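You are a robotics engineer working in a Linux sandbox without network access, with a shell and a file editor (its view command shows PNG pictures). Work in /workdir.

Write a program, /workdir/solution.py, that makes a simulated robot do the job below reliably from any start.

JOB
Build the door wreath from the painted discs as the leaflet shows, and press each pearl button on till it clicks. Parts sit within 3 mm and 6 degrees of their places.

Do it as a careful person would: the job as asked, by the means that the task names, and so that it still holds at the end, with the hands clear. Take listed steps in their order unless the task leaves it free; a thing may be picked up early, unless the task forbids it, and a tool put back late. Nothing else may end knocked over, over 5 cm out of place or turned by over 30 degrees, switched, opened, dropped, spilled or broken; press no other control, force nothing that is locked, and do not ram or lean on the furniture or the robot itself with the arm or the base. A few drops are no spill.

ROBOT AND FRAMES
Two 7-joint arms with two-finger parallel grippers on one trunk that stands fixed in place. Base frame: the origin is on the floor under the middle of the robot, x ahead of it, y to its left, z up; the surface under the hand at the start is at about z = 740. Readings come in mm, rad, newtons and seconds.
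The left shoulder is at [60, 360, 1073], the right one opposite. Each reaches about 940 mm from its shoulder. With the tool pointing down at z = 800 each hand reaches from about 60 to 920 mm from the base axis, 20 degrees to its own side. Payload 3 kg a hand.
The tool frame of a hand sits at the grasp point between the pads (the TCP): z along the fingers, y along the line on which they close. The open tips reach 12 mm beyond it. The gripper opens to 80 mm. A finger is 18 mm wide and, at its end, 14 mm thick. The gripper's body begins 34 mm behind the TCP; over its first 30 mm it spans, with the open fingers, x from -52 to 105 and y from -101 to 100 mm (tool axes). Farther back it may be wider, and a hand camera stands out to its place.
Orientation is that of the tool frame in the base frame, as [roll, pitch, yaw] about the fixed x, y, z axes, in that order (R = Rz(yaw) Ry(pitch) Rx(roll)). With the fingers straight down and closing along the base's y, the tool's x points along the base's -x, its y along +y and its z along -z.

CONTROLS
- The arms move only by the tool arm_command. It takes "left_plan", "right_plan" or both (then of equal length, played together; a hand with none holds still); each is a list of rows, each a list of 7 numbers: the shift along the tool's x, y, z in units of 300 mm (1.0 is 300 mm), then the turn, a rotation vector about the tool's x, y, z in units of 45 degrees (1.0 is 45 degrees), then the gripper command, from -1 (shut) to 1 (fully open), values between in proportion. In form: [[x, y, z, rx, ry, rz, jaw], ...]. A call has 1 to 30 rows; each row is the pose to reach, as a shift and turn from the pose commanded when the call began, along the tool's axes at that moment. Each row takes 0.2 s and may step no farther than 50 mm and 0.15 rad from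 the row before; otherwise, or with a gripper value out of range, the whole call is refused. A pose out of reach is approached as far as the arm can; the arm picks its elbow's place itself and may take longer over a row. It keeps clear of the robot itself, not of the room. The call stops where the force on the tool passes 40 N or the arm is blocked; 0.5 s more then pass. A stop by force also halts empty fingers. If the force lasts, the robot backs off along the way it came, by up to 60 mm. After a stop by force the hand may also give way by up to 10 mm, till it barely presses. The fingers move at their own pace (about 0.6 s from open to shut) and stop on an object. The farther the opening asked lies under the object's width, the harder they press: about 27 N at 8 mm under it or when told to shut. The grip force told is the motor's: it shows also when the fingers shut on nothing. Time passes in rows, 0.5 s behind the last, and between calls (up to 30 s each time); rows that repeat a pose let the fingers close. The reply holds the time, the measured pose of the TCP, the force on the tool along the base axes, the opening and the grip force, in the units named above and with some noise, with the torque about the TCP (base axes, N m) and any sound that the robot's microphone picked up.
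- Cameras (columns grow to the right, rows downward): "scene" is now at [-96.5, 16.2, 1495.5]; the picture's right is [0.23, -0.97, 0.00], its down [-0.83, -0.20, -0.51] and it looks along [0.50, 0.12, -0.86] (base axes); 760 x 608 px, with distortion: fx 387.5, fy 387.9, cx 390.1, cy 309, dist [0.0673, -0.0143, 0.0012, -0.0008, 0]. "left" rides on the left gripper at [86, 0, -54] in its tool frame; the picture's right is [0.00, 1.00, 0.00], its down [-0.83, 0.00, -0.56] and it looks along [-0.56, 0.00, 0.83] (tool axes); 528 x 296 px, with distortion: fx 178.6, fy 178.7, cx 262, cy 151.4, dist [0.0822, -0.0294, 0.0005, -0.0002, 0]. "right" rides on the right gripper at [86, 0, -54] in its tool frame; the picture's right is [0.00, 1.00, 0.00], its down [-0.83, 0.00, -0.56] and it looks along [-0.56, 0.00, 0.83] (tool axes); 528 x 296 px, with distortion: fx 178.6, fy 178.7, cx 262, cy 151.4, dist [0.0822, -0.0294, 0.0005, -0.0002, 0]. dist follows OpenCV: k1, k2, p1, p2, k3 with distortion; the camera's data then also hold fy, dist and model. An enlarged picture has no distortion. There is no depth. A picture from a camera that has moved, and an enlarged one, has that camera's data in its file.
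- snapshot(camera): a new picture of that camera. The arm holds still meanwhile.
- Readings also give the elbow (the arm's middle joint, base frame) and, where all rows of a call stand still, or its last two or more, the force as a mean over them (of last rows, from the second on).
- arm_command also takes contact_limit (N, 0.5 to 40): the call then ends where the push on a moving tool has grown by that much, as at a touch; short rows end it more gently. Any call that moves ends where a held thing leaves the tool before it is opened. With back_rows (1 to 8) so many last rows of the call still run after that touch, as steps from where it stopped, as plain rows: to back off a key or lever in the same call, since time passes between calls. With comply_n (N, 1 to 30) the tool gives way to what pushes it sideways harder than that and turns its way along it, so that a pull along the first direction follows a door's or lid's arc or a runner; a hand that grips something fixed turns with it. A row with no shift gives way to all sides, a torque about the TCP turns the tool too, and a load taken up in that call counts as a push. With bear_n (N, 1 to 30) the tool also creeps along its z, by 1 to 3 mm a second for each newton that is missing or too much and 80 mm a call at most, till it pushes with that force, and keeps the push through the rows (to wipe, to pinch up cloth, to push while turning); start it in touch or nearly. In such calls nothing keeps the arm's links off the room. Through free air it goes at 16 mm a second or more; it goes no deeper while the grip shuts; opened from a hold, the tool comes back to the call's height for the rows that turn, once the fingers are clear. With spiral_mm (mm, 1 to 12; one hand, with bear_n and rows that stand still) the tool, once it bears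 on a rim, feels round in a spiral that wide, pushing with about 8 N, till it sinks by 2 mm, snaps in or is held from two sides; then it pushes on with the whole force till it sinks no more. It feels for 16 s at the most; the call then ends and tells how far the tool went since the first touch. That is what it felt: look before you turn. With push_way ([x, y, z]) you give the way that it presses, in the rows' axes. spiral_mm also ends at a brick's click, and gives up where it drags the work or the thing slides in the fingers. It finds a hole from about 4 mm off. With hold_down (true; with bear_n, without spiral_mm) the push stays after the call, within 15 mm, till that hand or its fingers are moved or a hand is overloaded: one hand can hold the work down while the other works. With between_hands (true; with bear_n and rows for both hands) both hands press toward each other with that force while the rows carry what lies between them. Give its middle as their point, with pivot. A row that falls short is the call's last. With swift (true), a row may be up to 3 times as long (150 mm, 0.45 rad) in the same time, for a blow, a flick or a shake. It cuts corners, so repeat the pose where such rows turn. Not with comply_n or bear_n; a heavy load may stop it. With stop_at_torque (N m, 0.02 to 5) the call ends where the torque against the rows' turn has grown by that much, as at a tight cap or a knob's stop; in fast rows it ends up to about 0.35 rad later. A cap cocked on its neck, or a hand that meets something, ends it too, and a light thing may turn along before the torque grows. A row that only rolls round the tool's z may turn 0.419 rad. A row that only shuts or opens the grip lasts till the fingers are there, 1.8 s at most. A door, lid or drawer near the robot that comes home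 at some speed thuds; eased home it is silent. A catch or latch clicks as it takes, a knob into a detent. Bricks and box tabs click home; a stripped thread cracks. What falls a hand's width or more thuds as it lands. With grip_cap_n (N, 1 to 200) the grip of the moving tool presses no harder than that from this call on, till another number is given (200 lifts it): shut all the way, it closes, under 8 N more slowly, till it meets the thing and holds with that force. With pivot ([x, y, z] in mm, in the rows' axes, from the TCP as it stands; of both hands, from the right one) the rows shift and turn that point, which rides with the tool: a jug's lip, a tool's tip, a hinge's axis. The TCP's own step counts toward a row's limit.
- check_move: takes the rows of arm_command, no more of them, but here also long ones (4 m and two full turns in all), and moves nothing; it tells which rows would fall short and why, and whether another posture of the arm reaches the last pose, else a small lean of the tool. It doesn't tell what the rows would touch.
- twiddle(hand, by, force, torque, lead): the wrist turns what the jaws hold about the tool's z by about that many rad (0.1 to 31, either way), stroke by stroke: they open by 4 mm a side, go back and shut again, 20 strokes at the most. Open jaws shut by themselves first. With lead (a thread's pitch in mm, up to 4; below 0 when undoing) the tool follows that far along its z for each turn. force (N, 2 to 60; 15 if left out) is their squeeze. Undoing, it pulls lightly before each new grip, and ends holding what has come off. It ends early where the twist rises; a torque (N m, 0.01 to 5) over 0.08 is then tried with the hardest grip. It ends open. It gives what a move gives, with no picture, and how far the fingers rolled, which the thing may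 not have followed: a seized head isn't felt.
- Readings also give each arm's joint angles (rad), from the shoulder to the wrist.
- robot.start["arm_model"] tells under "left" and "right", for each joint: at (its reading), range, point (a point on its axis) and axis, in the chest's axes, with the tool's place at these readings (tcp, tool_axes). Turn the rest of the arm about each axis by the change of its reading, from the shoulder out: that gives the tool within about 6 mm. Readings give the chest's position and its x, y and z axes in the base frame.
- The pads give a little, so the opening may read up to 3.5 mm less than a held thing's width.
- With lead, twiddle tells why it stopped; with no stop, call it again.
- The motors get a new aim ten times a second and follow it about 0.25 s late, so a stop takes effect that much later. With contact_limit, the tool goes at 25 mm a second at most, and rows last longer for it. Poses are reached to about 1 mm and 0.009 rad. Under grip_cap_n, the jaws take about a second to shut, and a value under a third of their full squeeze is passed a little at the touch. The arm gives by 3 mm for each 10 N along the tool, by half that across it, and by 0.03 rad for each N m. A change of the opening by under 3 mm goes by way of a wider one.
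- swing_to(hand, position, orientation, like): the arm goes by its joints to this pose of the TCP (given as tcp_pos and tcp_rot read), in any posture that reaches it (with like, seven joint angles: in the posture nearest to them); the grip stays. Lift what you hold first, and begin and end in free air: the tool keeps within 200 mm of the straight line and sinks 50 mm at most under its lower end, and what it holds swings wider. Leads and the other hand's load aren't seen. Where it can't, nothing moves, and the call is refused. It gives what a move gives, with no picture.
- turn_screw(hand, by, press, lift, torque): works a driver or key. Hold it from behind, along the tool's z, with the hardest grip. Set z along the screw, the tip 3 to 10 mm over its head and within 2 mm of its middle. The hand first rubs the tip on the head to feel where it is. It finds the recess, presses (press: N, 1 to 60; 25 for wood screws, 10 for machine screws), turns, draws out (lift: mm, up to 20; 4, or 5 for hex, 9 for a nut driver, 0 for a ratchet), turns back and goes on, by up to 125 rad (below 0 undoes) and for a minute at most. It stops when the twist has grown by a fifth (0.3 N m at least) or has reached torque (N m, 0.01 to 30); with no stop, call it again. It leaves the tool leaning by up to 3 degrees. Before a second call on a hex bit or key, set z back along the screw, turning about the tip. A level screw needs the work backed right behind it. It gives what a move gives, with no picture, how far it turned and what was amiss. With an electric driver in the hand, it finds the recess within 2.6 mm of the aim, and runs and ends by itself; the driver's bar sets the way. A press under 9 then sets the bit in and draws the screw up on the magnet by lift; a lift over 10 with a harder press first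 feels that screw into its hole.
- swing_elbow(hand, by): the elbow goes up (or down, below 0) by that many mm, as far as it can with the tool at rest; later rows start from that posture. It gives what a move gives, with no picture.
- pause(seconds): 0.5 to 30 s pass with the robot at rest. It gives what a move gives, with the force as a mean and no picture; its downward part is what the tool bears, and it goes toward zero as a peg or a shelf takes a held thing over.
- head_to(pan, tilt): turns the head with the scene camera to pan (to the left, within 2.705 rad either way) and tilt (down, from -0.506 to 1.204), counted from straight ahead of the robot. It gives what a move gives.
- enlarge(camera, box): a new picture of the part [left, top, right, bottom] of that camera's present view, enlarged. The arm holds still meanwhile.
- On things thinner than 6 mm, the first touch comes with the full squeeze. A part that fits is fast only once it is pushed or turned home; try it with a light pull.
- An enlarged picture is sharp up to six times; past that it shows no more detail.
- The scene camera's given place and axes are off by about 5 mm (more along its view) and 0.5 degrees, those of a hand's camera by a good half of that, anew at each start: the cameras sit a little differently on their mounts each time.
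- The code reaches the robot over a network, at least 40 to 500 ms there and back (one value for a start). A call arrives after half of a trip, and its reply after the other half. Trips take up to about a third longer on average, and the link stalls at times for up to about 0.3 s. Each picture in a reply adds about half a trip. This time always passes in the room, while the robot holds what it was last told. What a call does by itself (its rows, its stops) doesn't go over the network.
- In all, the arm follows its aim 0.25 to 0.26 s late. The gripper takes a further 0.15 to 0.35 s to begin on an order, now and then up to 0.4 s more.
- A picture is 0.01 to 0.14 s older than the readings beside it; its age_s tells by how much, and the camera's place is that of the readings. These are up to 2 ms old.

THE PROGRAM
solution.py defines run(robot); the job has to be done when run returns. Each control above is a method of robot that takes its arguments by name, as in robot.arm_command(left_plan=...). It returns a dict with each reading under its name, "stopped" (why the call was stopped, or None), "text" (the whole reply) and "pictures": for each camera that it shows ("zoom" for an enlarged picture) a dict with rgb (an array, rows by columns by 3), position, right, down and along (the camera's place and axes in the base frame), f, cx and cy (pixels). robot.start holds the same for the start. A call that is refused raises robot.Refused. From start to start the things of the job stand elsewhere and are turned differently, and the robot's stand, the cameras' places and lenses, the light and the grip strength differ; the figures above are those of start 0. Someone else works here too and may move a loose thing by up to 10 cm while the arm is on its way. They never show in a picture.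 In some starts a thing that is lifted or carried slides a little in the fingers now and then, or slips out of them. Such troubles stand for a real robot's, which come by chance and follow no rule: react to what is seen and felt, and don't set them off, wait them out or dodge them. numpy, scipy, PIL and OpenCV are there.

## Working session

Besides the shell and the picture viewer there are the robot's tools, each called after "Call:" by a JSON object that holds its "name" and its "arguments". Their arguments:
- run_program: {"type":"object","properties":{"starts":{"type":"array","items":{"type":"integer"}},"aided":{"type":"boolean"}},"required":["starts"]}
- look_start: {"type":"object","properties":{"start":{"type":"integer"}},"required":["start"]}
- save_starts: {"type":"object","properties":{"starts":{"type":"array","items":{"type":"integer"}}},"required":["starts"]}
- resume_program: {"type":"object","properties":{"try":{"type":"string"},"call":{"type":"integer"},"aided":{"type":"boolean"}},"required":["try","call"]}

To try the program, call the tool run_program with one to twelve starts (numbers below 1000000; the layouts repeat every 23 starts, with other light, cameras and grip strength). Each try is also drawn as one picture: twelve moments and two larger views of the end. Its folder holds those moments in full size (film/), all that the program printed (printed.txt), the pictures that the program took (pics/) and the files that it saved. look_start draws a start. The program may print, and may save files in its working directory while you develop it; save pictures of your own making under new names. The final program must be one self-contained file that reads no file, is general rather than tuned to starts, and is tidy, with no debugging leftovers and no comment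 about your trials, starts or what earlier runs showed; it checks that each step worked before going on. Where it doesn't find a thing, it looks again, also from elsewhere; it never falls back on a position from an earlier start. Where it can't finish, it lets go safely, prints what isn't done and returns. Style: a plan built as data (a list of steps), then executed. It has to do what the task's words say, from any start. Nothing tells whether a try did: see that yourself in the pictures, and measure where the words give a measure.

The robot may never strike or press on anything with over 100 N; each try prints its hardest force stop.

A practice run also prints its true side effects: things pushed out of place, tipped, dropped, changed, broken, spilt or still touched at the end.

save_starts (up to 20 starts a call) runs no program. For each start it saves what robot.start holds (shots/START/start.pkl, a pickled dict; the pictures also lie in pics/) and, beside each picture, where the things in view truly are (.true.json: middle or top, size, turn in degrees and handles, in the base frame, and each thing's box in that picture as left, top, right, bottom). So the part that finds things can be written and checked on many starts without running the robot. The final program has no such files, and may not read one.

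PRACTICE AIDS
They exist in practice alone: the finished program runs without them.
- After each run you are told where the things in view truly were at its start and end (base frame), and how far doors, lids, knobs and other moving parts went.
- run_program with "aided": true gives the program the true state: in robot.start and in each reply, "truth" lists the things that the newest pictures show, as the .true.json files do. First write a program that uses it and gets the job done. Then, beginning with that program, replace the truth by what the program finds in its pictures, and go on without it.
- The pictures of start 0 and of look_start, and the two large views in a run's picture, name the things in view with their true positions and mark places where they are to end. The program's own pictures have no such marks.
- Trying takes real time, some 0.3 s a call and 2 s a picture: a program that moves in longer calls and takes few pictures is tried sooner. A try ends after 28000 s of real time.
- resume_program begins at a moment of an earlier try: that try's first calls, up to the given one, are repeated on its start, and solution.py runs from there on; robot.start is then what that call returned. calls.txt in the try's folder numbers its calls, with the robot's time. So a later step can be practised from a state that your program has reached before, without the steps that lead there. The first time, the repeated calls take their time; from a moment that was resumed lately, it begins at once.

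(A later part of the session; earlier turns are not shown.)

View /workdir/v/a.png

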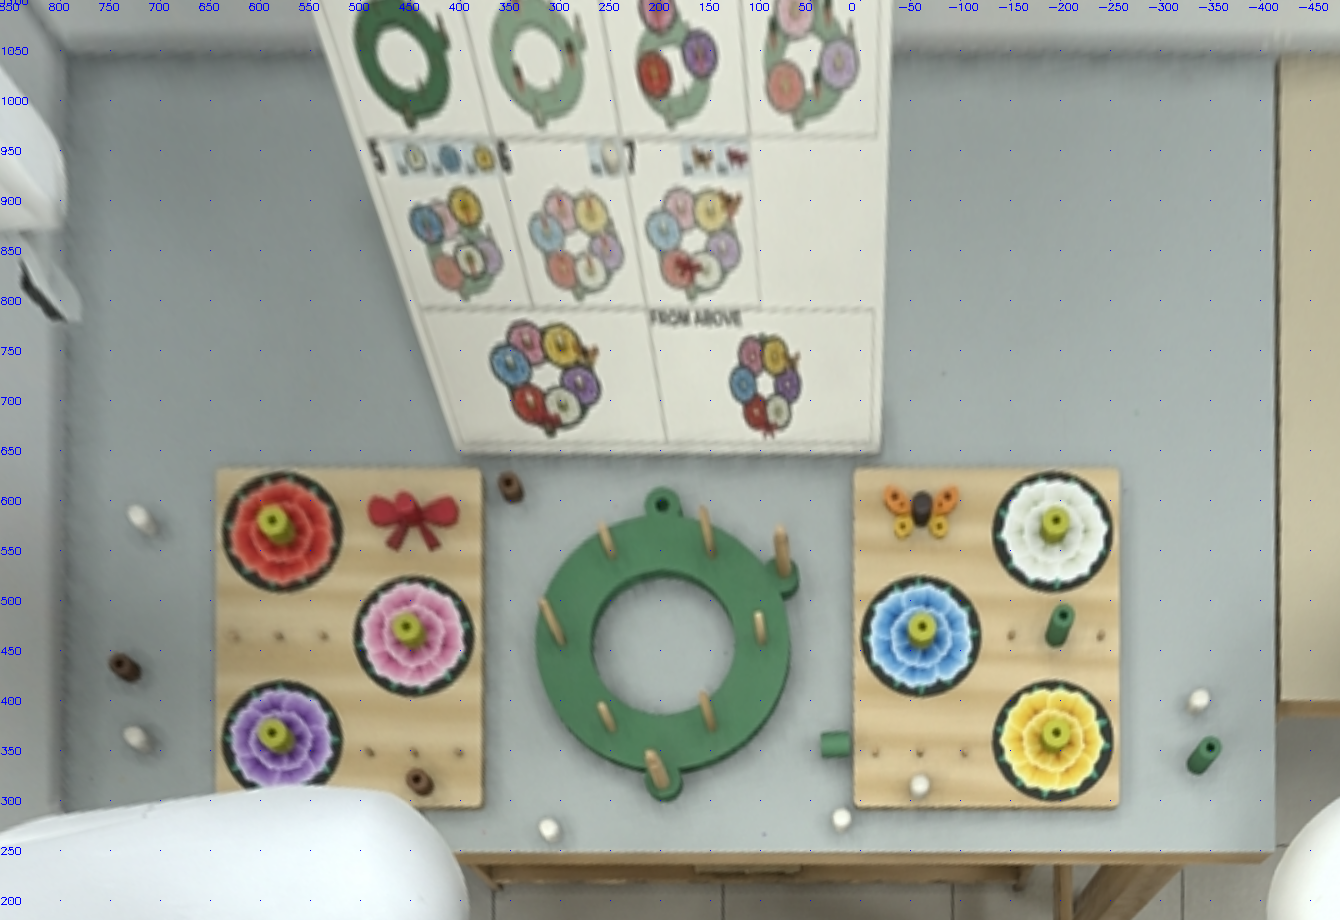

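View /workdir/v/b.png

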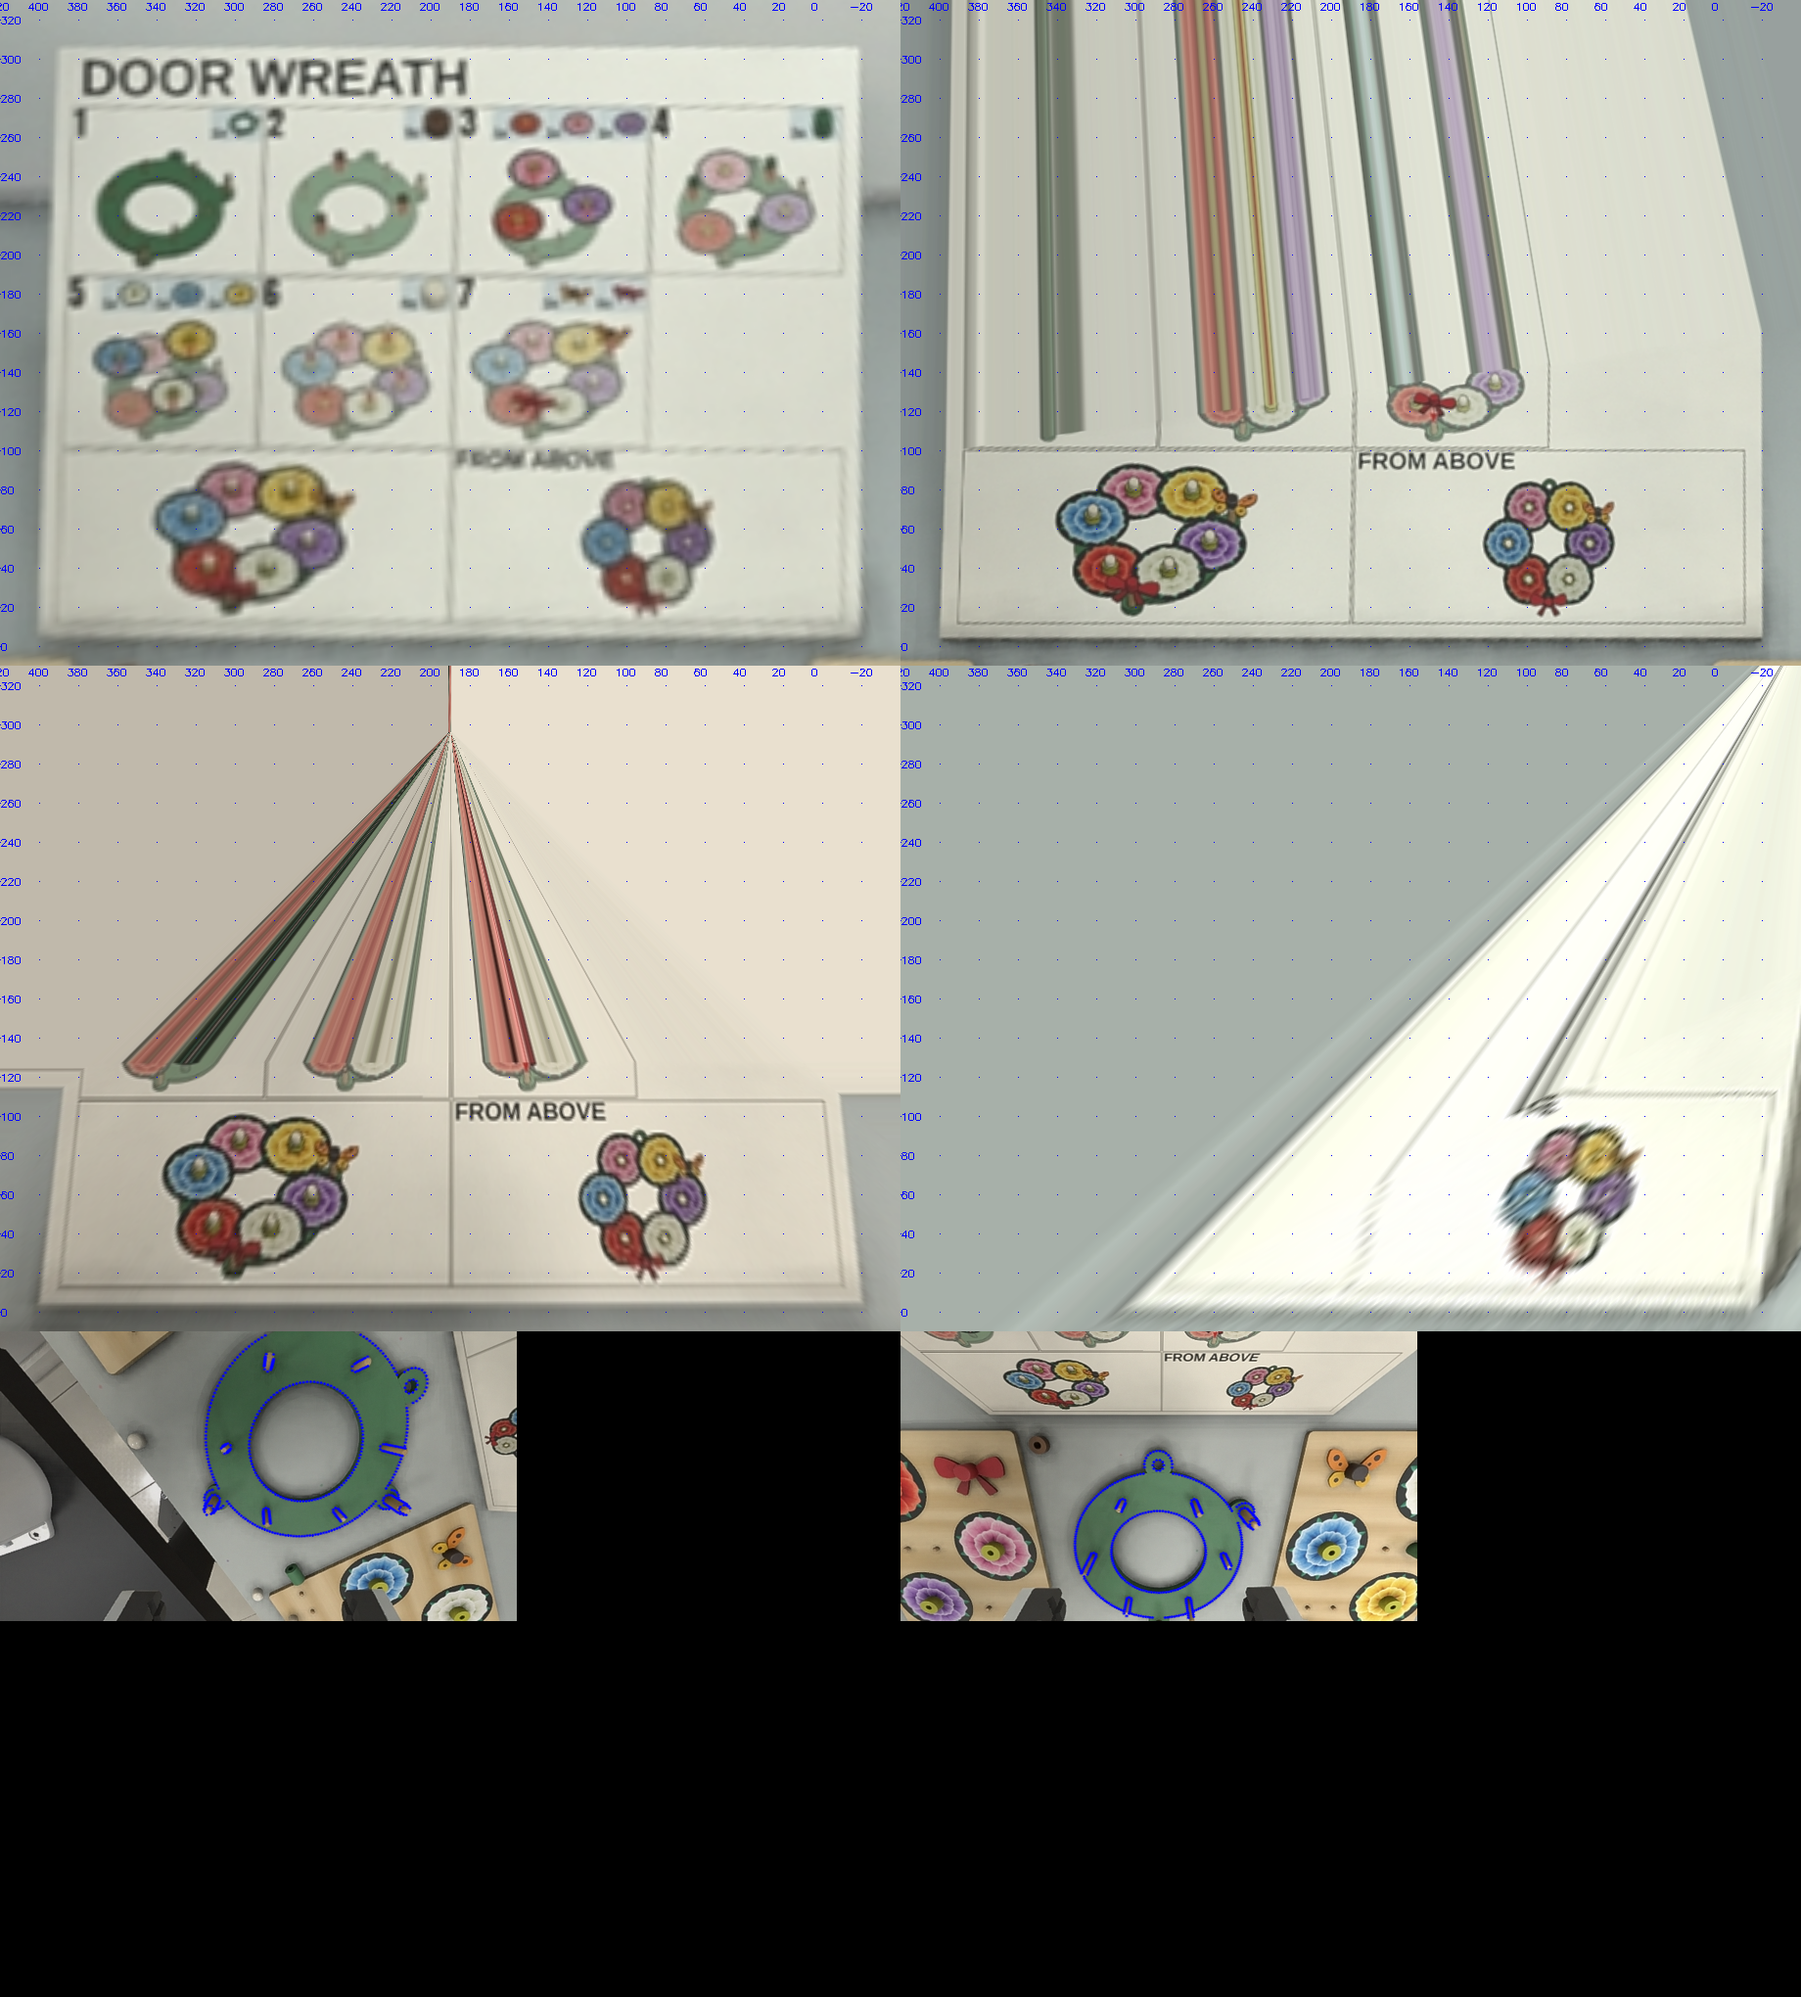

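```bash
cd /workdir; ls; wc -l src/*; cat mk.sh; cat src/a_geometry.py src/b_shapes.py
```

```text
__pycache__
core.py
dev_collect.py
dev_rec.py
mk.sh
mont.py
old
pics
rec.py
runs
shots
solution.py
src
start0
t1.py
t2.py
t3.py
v
   90 src/a_geometry.py
  176 src/b_shapes.py
  174 src/c_vision.py
  154 src/d_world.py
  237 src/e_hands.py
   94 src/f_finding.py
  925 total
#!/bin/bash
# usage: mk.sh [dev files...]   builds core.py and solution.py
cd /workdir; cat src/[a-z]_*.py > core.py; cat core.py "$@" > solution.py; python3 -m py_compile solution.py
"""Build the door wreath with a two-armed robot.

Lengths are in mm, angles in degrees, and a pose is a 4 x 4 matrix in the robot's base frame.
PLAN lists the leaflet's steps; Builder carries them out and checks each one.
"""
from dataclasses import dataclass, field
from itertools import product

import cv2
import numpy as np
from numpy.linalg import inv, norm
from scipy.optimize import linear_sum_assignment
from scipy.spatial.transform import Rotation

# ------------------------------------------------------------------------------------ poses

X, Y, Z = np.eye(3)


class Setback(Exception):
    """An action did not work out; the step may be tried again."""


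def shift(offsets):
    """Poses that translate by the offsets."""
    offsets = np.asarray(offsets, float)
    poses = np.tile(np.eye(4), offsets.shape[:-1] + (1, 1))
    poses[..., :3, 3] = offsets
    return poses


def turn(axis, degrees):
    """Poses that rotate about the axis; the axis' length scales the angle."""
    vectors = np.radians(degrees)[..., None] * axis
    poses = shift(np.zeros_like(vectors))
    matrices = Rotation.from_rotvec(vectors.reshape(-1, 3)).as_matrix()
    poses[..., :3, :3] = matrices.reshape(vectors.shape + (3,))
    return poses


def spot(poses):
    """The origins of poses."""
    return poses[..., :3, 3]


def placed(poses, points):
    """Points given in the frames of the poses, in the outer frame."""
    return points @ np.swapaxes(poses[..., :3, :3], -1, -2) + spot(poses)[..., None, :]


def unit(vectors):
    return vectors / (norm(vectors, axis=-1, keepdims=True) + 1e-9)


def dot(a, b):
    return (a * b).sum(-1)


def angle_between(a, b):
    return np.degrees(np.arccos(np.clip(dot(unit(a), unit(b)), -1, 1)))


def tilt(poses):
    """How far the z axes of poses are from pointing up."""
    return angle_between(poses[..., :3, 2], Z)


def heading(vectors):
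    return np.degrees(np.arctan2(vectors[..., 1], vectors[..., 0]))


def polar(radius, degrees, height=0.0):
    angle = np.radians(degrees)
    return np.stack(np.broadcast_arrays(radius * np.cos(angle), radius * np.sin(angle), height), -1)


def rotation_vector(poses):
    """The turns of poses as rotation vectors, in radians."""
    return Rotation.from_matrix(poses[..., :3, :3]).as_rotvec()


def grid(xs, ys, z=0.0):
    return np.array(list(product(xs, ys, [z])), float)


def fingers_down(yaw=0.0, pitch=0.0):
    """Tool poses that point down; a positive pitch raises the camera's side."""
    return turn(Z, yaw) @ turn(Y, 180.0 + np.asarray(pitch))


# ----------------------------------------------------------------------------------- shapes


def circle(radius, height, centre=(0, 0), start=0, end=360):
    return polar(radius, np.linspace(start, end, 73), height) + [*centre, 0]


def rectangle(x0, x1, y0, y1, height):
    return np.array([(x0, y0, height), (x1, y0, height), (x1, y1, height), (x0, y1, height),
                     (x0, y0, height)], float)


def mirrored(*lines):
    return [np.asarray(line) * [1, side, 1] for line in lines for side in (1, -1)]


def flat(height, *corners):
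    return np.array([(x, y, height) for x, y in corners])


def turned(*profile, centre=(0, 0)):
    """The vertices of a convex turned solid, from its (radius, height) profile."""
    return np.vstack([circle(radius, height, centre)[:-1:2] for radius, height in profile])


def along(line, spacing):
    """Evenly spaced points on a polyline, and its direction at each."""
    legs = np.diff(line, axis=0)
    run = np.r_[0, np.cumsum(norm(legs, axis=1))]
    count = max(int(run[-1] / spacing), 6)
    marks = (np.arange(count) + 0.5) * run[-1] / count
    leg = np.searchsorted(run, marks) - 1
    directions = unit(legs[leg])
    return line[leg] + directions * (marks - run[leg])[:, None], directions


class Shape:
    """The edges that a rigid thing shows.

    They are the silhouettes of its convex solids and the lines on its upper and under faces.
    Covers are upright cylinders (x, y, radius, bottom, top) that hide what lies behind them.
    """

    def __init__(self, spacing, solids=(), upper=(), under=(), covers=()):
        self.spacing, self.solids, self.upper, self.under = spacing, solids, upper, under
        self.covers = np.reshape(covers, (-1, 5))
        self.lines = [[along(line, spacing) for line in lines] for lines in (upper, under)]

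    def edges(self, view, pose):
        """Points on the edges that the view shows, and the edges' normals in its picture."""
        eye = placed(inv(pose), view.eye[None])[0]
        pieces = [(np.zeros((0, 3)), np.zeros((0, 3)))]
        for solid in self.solids:
            pixels = view.project(placed(pose, solid)).astype(np.float32)
            hull = cv2.convexHull(pixels, returnPoints=False)[:, 0]
            pieces.append(along(solid[np.r_[hull, hull[0]]], self.spacing))
        for lines, facing in zip(self.lines, (1, -1)):
            pieces += [line for line in lines if facing * unit(eye - line[0][0])[2] > 0.12]
        points, directions = (np.vstack(column) for column in zip(*pieces))
        shown = ~self.covered(points, eye)
        points, directions = placed(pose, points[shown]), directions[shown] @ pose[:3, :3].T
        tangents = unit(view.project(points + 0.1 * directions) - view.project(points))
        shown = view.shows(points)
        return points[shown], tangents[shown, ::-1] * [1, -1]

    def covered(self, points, eye):
        rays = (eye - points)[:, None]
        centres = self.covers[:, :2] - points[:, None, :2]
        rise = np.maximum(rays[..., 2], 1e-6)
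        enter = np.maximum(self.covers[:, 3] - points[:, None, 2], 0.3) / rise
        leave = (self.covers[:, 4] - points[:, None, 2]) / rise
        nearest = dot(centres, rays[..., :2]) / (dot(rays[..., :2], rays[..., :2]) + 1e-9)
        miss = norm(np.clip(nearest, enter, leave)[..., None] * rays[..., :2] - centres, axis=-1)
        return ((leave > enter) & (miss < self.covers[:, 2] - 0.3)).any(1)


@dataclass(eq=False)
class Kind:
    """A kind of loose part. Its origin is the middle of its underside."""
    name: str
    count: int
    shape: Shape
    radius: float  # of the round body that the fingers hold
    height: float
    span: float = 0.0  # radius of the plate or wings round the body
    deck: float = 0.0  # their thickness
    reversible: bool = False
    keyed: bool = False  # fits its post only when turned right
    clicks: bool = False
    rights_itself: float = 0.0  # the tilt from which it falls back on its underside


BORE = 4.54


def spacer(name, height, rights_itself):
    shape = Shape(1.2, [turned((10.9, 0), (10.9, height))],
                  upper=[circle(10.9, height), circle(BORE, height)],
                  under=[circle(10.9, 0), circle(BORE, 0)])
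    return Kind(name, 3, shape, 10.9, height, reversible=True, rights_itself=rights_itself)


def disc(colour):
    shape = Shape(2.5, [turned((13.4, 1.2), (13.4, 14))], covers=[(0, 0, 13.4, 0, 14)],
                  upper=[circle(13.4, 14), circle(BORE, 14), circle(60, 1.0)])
    return Kind(colour + " disc", 1, shape, 13.4, 14, span=60, deck=1.2, rights_itself=30)


def ornament(name, span, *lines):
    knob = turned((10.45, 4.5), (10.45, 16.3), (10, 17.3), (9, 17.7))
    shape = Shape(1.8, [knob], upper=mirrored(*lines), covers=[(0, 0, 10.45, 0, 17.5)])
    return Kind(name, 1, shape, 10.45, 17.7, span=span, deck=4.5, keyed=True, rights_itself=30)


SHORT = spacer("short spacer", 12, rights_itself=40)
TALL = spacer("tall spacer", 28, rights_itself=24)
DISCS = RED, PINK, VIOLET, WHITE, BLUE, YELLOW = [
    disc(colour) for colour in ("red", "pink", "violet", "white", "blue", "yellow")]
PEARL = Kind("pearl button", 6,
             Shape(1.0, [turned((9, 0), (9, 12), (7.7, 14.6), (4, 15.7), (0.5, 16))],
                   under=[circle(9, 0), circle(4.3, 0)]),
             9, 16, clicks=True, rights_itself=32)
BOW = ornament(
    "bow", 45,
    flat(4, (7.8, 10.9), (15.1, 24.4), (17.9, 32.1), (18.3, 38.2), (14.1, 41.7), (7.7, 43.9),
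         (0.1, 43.9), (-5.9, 42.2), (-9, 36.2), (-9.9, 28.9), (-5.6, 11.8)),
    flat(3, (-7.8, 10.6), (-26.3, 27), (-29.1, 26.9), (-31, 21.8), (-34, 17.3), (-32.4, 14.3),
         (-11.1, 5.6)))
BUTTERFLY = ornament(
    "butterfly", 45,
    flat(4.2, (10.1, 9), (17.2, 14.5), (26, 23), (27.6, 29.7), (27.5, 35.4), (21, 36.6),
         (14, 35.8), (2.6, 26.7), (0.9, 19), (0.3, 12)),
    flat(3.9, (-0.3, 12), (-1.2, 22.2), (-11.5, 27.1), (-21.5, 20.4), (-18, 10.7), (-8.9, 7.7)),
    circle(4, 4.5, (16.9, 26)), circle(2.2, 4.5, (8.9, 19)), circle(3, 4.2, (-12.1, 18)))
KINDS = [SHORT, TALL, *DISCS, PEARL, BOW, BUTTERFLY]


# The fixtures' origins are on the table. The ring's x axis points at its hanger.
TABLE_HEIGHT = 740.0
RING_TOP, RING_INNER, RING_OUTER = 13.8, 71.2, 125.0
HANGER = (134.2, 0)
BOARD_TOP, BOARD_HALF = 9.2, (167.3, 131.5)
BOARD_PINS = [(103, 65), (0, -65), (-103, 65), (118, -65),
              *[(x, y + step) for x, y in ((0, 68), (-114.5, -67)) for step in (-44, 0, 44)]]
BOARD = Shape(8, upper=[rectangle(-BOARD_HALF[0], BOARD_HALF[0], -BOARD_HALF[1], BOARD_HALF[1],
                                  BOARD_TOP)])


@dataclass(frozen=True)
class Peg:
    """A round peg or a square-tipped post on the ring."""
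    bearing: float
    top: float
    square: bool = False

    @property
    def offset(self):
        return polar(138 if self.square else 98, self.bearing)

    def solids(self, level):
        """Its solids above the level."""
        centre, top = self.offset[:2], self.top
        if not self.square:
            return [turned((4, level), (4, top - 1.8), (2.7, top), centre=centre)]
        tip = [rectangle(-half, half, -half, half, z)[:4] + self.offset
               for half, z in ((4, POST_SHOULDER), (4, top - 1.7), (2.8, top))]
        return [np.vstack(tip), turned((7, RING_TOP), (7, POST_SHOULDER), centre=centre)]


POST_SHOULDER = 50.2
SHORT_PEGS = RED_PEG, PINK_PEG, VIOLET_PEG = [Peg(bearing, 47.5) for bearing in (150, 30, -90)]
TALL_PEGS = WHITE_PEG, BLUE_PEG, YELLOW_PEG = [Peg(bearing, 63.5) for bearing in (-150, 90, -30)]
POSTS = BUTTERFLY_POST, BOW_POST = [Peg(bearing, 61.6, square=True) for bearing in (-60, 180)]
PEGS = SHORT_PEGS + TALL_PEGS + POSTS
```

```bash
cd /workdir; cat src/c_vision.py src/d_world.py
```

```text
# ----------------------------------------------------------------------------------- vision

FIXED, FREE = 0.01, 30.0
ON_TABLE = (FREE, FREE, FIXED, FIXED, FIXED, FREE)  # slack along and about x, y and z
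LOOSE = (FREE, FREE, 1.0, 15, 15, FREE)


def gradients(image):
    smooth = cv2.GaussianBlur(image, (0, 0), 0.9)
    return [cv2.Sobel(smooth, cv2.CV_32F, *order, scale=1 / 8) for order in ((1, 0), (0, 1))]


def edge_strength(gx, gy, normals):
    """How much more the colour changes along the normals than across them."""
    nx, ny = normals[..., :1], normals[..., 1:]
    return np.maximum(norm(gx * nx + gy * ny, axis=-1) - 0.7 * norm(gy * nx - gx * ny, axis=-1), 0)


def sample(image, pixels):
    return cv2.remap(image, pixels.astype(np.float32), None, cv2.INTER_LINEAR,
                     borderMode=cv2.BORDER_REPLICATE)


class View:
    """An enlarged picture, and the hand whose camera took it, if any."""

    def __init__(self, picture, hand=None):
        self.rgb = picture["rgb"].astype(np.float32)
        self.focal, self.centre = picture["f"], np.array([picture["cx"], picture["cy"]])
        self.size = np.array(self.rgb.shape[1::-1])
        left, _, right = np.linalg.svd(np.column_stack([picture[k] for k in ("right", "down", "along")]))
        self.given = shift(picture["position"])
        self.given[:3, :3] = left @ right
        self.hand = hand
        self.tool, self.opening = (hand.pose, hand.opening) if hand else (None, None)
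        self.gradients = gradients(self.rgb)
        self.edge_maps = {}

    @property
    def camera(self):
        return self.given @ self.hand.mount if self.hand else self.given

    @property
    def eye(self):
        return spot(self.camera)

    def local(self, points):
        camera = self.camera
        return (points - spot(camera)) @ camera[:3, :3]

    def project(self, points):
        local = self.local(points)
        return local[..., :2] / np.maximum(local[..., 2:], 1) * self.focal + self.centre

    def pixel_size(self, points):
        return self.local(points)[..., 2] / self.focal

    def shows(self, points):
        """Which points are in the picture and not behind a finger."""
        pixels = self.project(points)
        shown = ((pixels > 2) & (pixels < self.size - 3)).all(-1)
        if self.hand:
            eye = placed(inv(self.tool), self.eye[None])[0]
            rays = (points - self.eye) @ self.tool[:3, :3] + 1e-9
            for box, side in product(FINGER_BOXES, (1, -1)):
                corners = (box + Y * self.opening / 2) * [1, side, 1]
                a, b = (corners[0] - eye) / rays, (corners[1] - eye) / rays
                enter, leave = np.minimum(a, b).max(-1), np.maximum(a, b).min(-1)
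                shown &= (enter > leave) | (enter > 1)
        return shown

    def colours(self, points):
        return sample(self.rgb, self.project(points)[None])[0]

    def nearest_edges(self, points, normals, reach):
        """For each point, the distance along its normal to the best edge in reach, and its weight."""
        size = self.pixel_size(points)
        pixels = max(reach / size.mean(), 1.6)
        steps = np.linspace(-pixels, pixels, 2 * int(min(pixels * 1.4 + 1, 30)) + 1)
        probes = self.project(points)[:, None] + steps[:, None] * normals[:, None]
        strength = edge_strength(*[sample(g, probes) for g in self.gradients], normals[:, None])
        before, here, after = strength[:, :-2], strength[:, 1:-1], strength[:, 2:]
        peaks = here * ((here >= before) & (here > after))
        best = np.arange(len(points)), (peaks * np.exp(-(steps[1:-1] / pixels) ** 2)).argmax(1)
        bend = np.minimum(before[best] - 2 * here[best] + after[best], -1e-6)
        nudge = np.clip((before[best] - after[best]) / bend / 2, -1, 1) * (steps[1] - steps[0])
        return (steps[1:-1][best[1]] + nudge) * size, peaks[best] / (peaks[best] + 2.5)

    def edge_map(self, zoom):
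        """Closeness to an edge of each of eight directions, in the picture shrunk by the zoom."""
        if zoom not in self.edge_maps:
            gx, gy = gradients(cv2.resize(self.rgb, None, fx=zoom, fy=zoom, interpolation=cv2.INTER_AREA))
            maps = []
            for normal in polar(1, np.arange(8) * 22.5)[:, :2].astype(np.float32):
                strength = edge_strength(gx, gy, normal)
                strength = np.maximum(strength - cv2.GaussianBlur(strength, (0, 0), 2.5), 0)
                closeness = cv2.dilate(strength / (strength + 3), np.ones((3, 3)))
                maps.append(cv2.GaussianBlur(closeness, (0, 0), 0.8))
            self.edge_maps[zoom] = np.array(maps)
        return self.edge_maps[zoom]

    def match(self, shape, pose, offsets, zoom):
        """How well the shape's edges fall on the picture's, for each offset from the pose."""
        points, normals = shape.edges(self, pose)
        stride = len(points) // 80 + 1
        points, normals = points[::stride], normals[::stride]
        maps = self.edge_map(zoom)
        pixels = ((self.project(points + offsets[:, None]) + 0.5) * zoom).astype(int)
        columns, rows = np.clip(pixels, 0, np.array(maps.shape[:0:-1]) - 1).transpose(2, 0, 1)
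        directions = np.round(heading(normals) / 22.5).astype(int) % 8
        return maps[directions, rows, columns].sum(1) / (len(points) + 4)


def agreement(shape, pose, views, tolerance=0.3):
    """The share, from 0 to 1, of the shape's edges that the views bear out."""
    total, count = 0.0, 4
    for view in views:
        points, normals = shape.edges(view, pose)
        if len(points):
            slack = max(tolerance, 0.8 * view.pixel_size(points).mean())
            gaps, weights = view.nearest_edges(points, normals, 2.5 * slack)
            total, count = total + weights @ np.exp(-0.5 * (gaps / slack) ** 2), count + len(points)
    return total / count


def refine(shape, pose, views, reaches, slack, axes=np.eye(3), calibrate=None):
    """The pose moved until the shape's edges lie on those of the views.

    Slack is how far the pose may be off along and about the axes. With calibrate, that hand's
    camera mount is adjusted too.
    """
    scale = np.array([1, 1, 1, *np.radians([1, 1, 1])] * 2)
    stiffness = np.diag(1 / np.r_[slack, [5, 5, 5, 0.6, 0.6, 0.6]] ** 2)
    middle = shape.solids[0].mean(0) if len(shape.solids) == 1 else np.zeros(3)
    moved = np.zeros(12)
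    for reach in reaches:
        pivot = placed(pose, middle[None])[0]
        rows = [np.zeros((0, 14))]
        for view in views:
            points, normals = shape.edges(view, pose)
            if len(points):
                local = view.local(points)
                pull = np.c_[normals, -dot(normals, local[:, :2]) / local[:, 2]]
                outer = pull @ view.camera[:3, :3].T
                mount = -np.c_[pull, np.cross(local, pull)] * (calibrate is not None)
                rows.append(np.c_[outer @ axes, np.cross(points - pivot, outer) @ axes, mount,
                                  np.transpose(view.nearest_edges(points, normals, reach))])
        rows = np.vstack(rows)
        jacobian, gaps, step = rows[:, :12] * scale, rows[:, 12], np.zeros(12)
        for _ in range(5):
            weights = 4 * rows[:, 13] / (1 + ((gaps - jacobian @ step) * 2.5 / reach) ** 2) ** 2
            weighted = jacobian.T * weights
            step = np.linalg.solve(weighted @ jacobian + stiffness, weighted @ gaps - stiffness @ moved)
        moved += step
        pose = shift(pivot + axes @ step[:3]) @ turn(axes @ step[3:6], 1) @ shift(-pivot) @ pose
        if calibrate:
            calibrate.mount = calibrate.mount @ shift(step[6:9]) @ turn(step[9:], 1)
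    return pose


def locate(shape, views, guesses, radius, step, slack, axes=np.eye(3), keep=4):
    """The best-fitting pose and its agreement, searched round the guesses along two of the axes."""
    marks = np.arange(-(radius // step), radius // step + 1) * step
    offsets = grid(marks, marks) @ axes.T
    zooms = [min(1, round(2 * view.pixel_size(spot(guesses[0])) / step, 2)) for view in views]
    scores = np.array([sum(view.match(shape, guess, offsets, zoom) for view, zoom in zip(views, zooms))
                       for guess in guesses])
    reaches = [max(step * factor, 0.6) for factor in (2.5, 2, 1.5, 1, 0.7, 0.5)]
    poses = [refine(shape, shift(offsets[scores[k].argmax()]) @ guesses[k], views, reaches, slack, axes)
             for k in np.argsort(-scores.max(1))[:keep]]
    fits = [agreement(shape, pose, views, 0.3 * step) for pose in poses]
    return poses[np.argmax(fits)], max(fits)


# ------------------------------------------------------------------------------------ world


def prism(centre, top, half=(0, 0), radius=0.0, yaw=0.0, slope=(0, 0)):
    """An obstacle: a rounded rectangle, raised from below to a top that may slope."""
    return np.array([*centre[:2], top, *half, radius, yaw, *slope], float)


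def block(pose, centre, top, half=(0, 0), radius=0.0, slope=(0, 0)):
    """A prism given in the frame of an upright pose."""
    x, y, z = placed(pose, np.array([[*centre[:2], top]], float))[0]
    return prism((x, y), z, half, radius, heading(pose[:3, 0]), slope)


def prism_gaps(solid, points):
    """How far points lie beside a prism, and how far above it."""
    x, y, top, half_x, half_y, radius, yaw, slope_x, slope_y = solid
    cos, sin = polar(1, yaw)[:2]
    dx, dy = points[..., 0] - x, points[..., 1] - y
    u, v = dx * cos + dy * sin, dy * cos - dx * sin
    out_u, out_v = abs(u) - half_x, abs(v) - half_y
    beside = (np.hypot(np.maximum(out_u, 0), np.maximum(out_v, 0))
              + np.minimum(np.maximum(out_u, out_v), 0) - radius)
    above = (points[..., 2] - top - slope_x * u - slope_y * v) / norm([1, slope_x, slope_y])
    return beside, above


def distance(solids, points, limit):
    """The distance from each point to the nearest prism, up to the limit; negative inside one."""
    points, shape = points.reshape(-1, 3), points.shape[:-1]
    nearest = np.full(len(points), float(limit))
    low, high = points.min(0), points.max(0)
    for solid in solids:
        extent = norm(solid[3:5]) + solid[5]
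        ceiling = solid[2] + extent * norm(solid[7:]) + limit
        if low[2] > ceiling or norm(solid[:2] - np.clip(solid[:2], low[:2], high[:2])) > extent + limit:
            continue
        near = np.flatnonzero((points[:, 2] < ceiling) & (abs(points[:, 1] - solid[1]) < extent + limit))
        beside, above = prism_gaps(solid, points[near])
        gaps = np.hypot(np.maximum(beside, 0), np.maximum(above, 0)) + np.minimum(np.maximum(beside, above), 0)
        nearest[near] = np.minimum(nearest[near], gaps)
    return nearest.reshape(shape)


@dataclass(eq=False)
class Part:
    kind: Kind
    pose: np.ndarray
    fit: float = 0.0
    troubles: int = 0

    @property
    def middle(self):
        return spot(self.pose) + self.pose[:3, 2] * self.kind.height / 2

    def prisms(self):
        kind, axis = self.kind, self.pose[:3, 2]
        lean, level = norm(axis[:2]), abs(axis[2])
        top = self.middle[2] + level * kind.height / 2 + lean * kind.radius
        solids = [prism(self.middle, top, (lean * kind.height / 2, (1 - level) * kind.radius),
                        level * kind.radius, heading(axis))]
        if kind.span:
            slope = -axis[:2] * np.sign(axis[2]) / max(level, 0.3)
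            solids.append(prism(spot(self.pose), self.pose[2, 3] + kind.deck, radius=kind.span, slope=slope))
        return solids


class Wreath:
    """The ring and the parts stacked on its pegs."""

    def __init__(self, pose):
        self.pose = pose
        self.stacks = {peg: [] for peg in PEGS}

    def level(self, peg, layers=None):
        """The height of the face that bears the next part, or the part after so many layers."""
        base = POST_SHOULDER if peg.square else RING_TOP
        return base + sum(kind.height for kind in self.stacks[peg][:layers])

    def seat(self, peg, layers=None):
        return self.pose @ shift(peg.offset + Z * self.level(peg, layers))

    def tip(self, peg):
        return placed(self.pose, (peg.offset + Z * peg.top)[None])[0]

    def mounted(self):
        """Each mounted part's kind and its offset from the ring's origin."""
        return [(kind, peg.offset + Z * self.level(peg, layer))
                for peg, stack in self.stacks.items() for layer, kind in enumerate(stack)]

    def covers(self):
        covers = [(*peg.offset[:2], 4, 0, peg.top) for peg in PEGS]
        covers += [(*peg.offset[:2], 7, 0, POST_SHOULDER) for peg in POSTS]
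        for kind, (x, y, z) in self.mounted():
            covers += [(x, y, kind.radius, z, z + kind.height - 3 * kind.clicks),
                       (x, y, kind.span, z, z + 1)]
        return np.array(covers)

    def peg_shape(self, peg):
        return Shape(0.6, peg.solids(self.level(peg)), covers=self.covers())

    def shape(self):
        solids = [solid for peg in PEGS for solid in peg.solids(min(self.level(peg), peg.top - 2))]
        lines = [circle(RING_INNER, RING_TOP), circle(7, RING_TOP, HANGER),
                 circle(18, RING_TOP, HANGER, -105, 105),
                 *[circle(RING_OUTER, RING_TOP, (0, 0), *arc) for arc in ((8, 176), (184, 296), (304, 352))],
                 *[circle(14, RING_TOP, post.offset[:2], post.bearing - 120, post.bearing + 120) for post in POSTS]]
        for kind, offset in self.mounted():
            solids += [solid + offset for solid in kind.shape.solids]
            lines += [line + offset for line in kind.shape.upper]
        return Shape(4, solids, lines, covers=self.covers())

    def prisms(self):
        width = (RING_OUTER - RING_INNER) / 2
        solids = [block(self.pose, centre, RING_TOP, radius=width + 0.5)
                  for centre in polar(RING_INNER + width, np.arange(0, 360, 10))]
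        solids.append(block(self.pose, HANGER, RING_TOP, radius=18))
        solids += [block(self.pose, post.offset, RING_TOP, radius=14) for post in POSTS]
        solids += [block(self.pose, peg.offset, peg.top, radius=7 if peg.square else 4.5) for peg in PEGS]
        return solids + [solid for kind, offset in self.mounted()
                         for solid in Part(kind, self.pose @ shift(offset)).prisms()]


class World:
    """What is known about the bench and the things on it."""

    def __init__(self, ring):
        self.wreath = Wreath(ring)
        self.table = shift(spot(ring))
        self.leaflet = self.table @ shift((192, 0, 0))
        self.boards = [self.table @ shift((8, side * 315, 0)) for side in (1, -1)]
        self.doubt = 55.0
        self.parts = []

    def floors(self):
        """The flat things on which a part can stand."""
        return [block(self.table, (0, 0), 0, (3000, 3000)),
                *[block(board, (0, 0), BOARD_TOP, BOARD_HALF) for board in self.boards]]

    def obstacles(self, but=None):
        """Prisms for all that stands on the floors, but for one part."""
        solids = [block(self.table, (0, 907), 2000, (2000, 300), self.doubt),
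                  block(self.leaflet, (70, 0), 140, (70, 210), self.doubt, (1.92, 0)),
                  block(self.leaflet, (165, 0), 280, (30, 210), self.doubt),
                  prism((60, 360), 1150, radius=100), prism((60, -360), 1150, radius=100)]
        for board, side in zip(self.boards, (1, -1)):
            solids += [block(board, (x, side * y), BOARD_TOP + 8, radius=5) for x, y in BOARD_PINS]
        solids += [solid for part in self.parts if part is not but for solid in part.prisms()]
        return solids + self.wreath.prisms()

    def solids(self, but=None):
        return self.floors() + self.obstacles(but)
```

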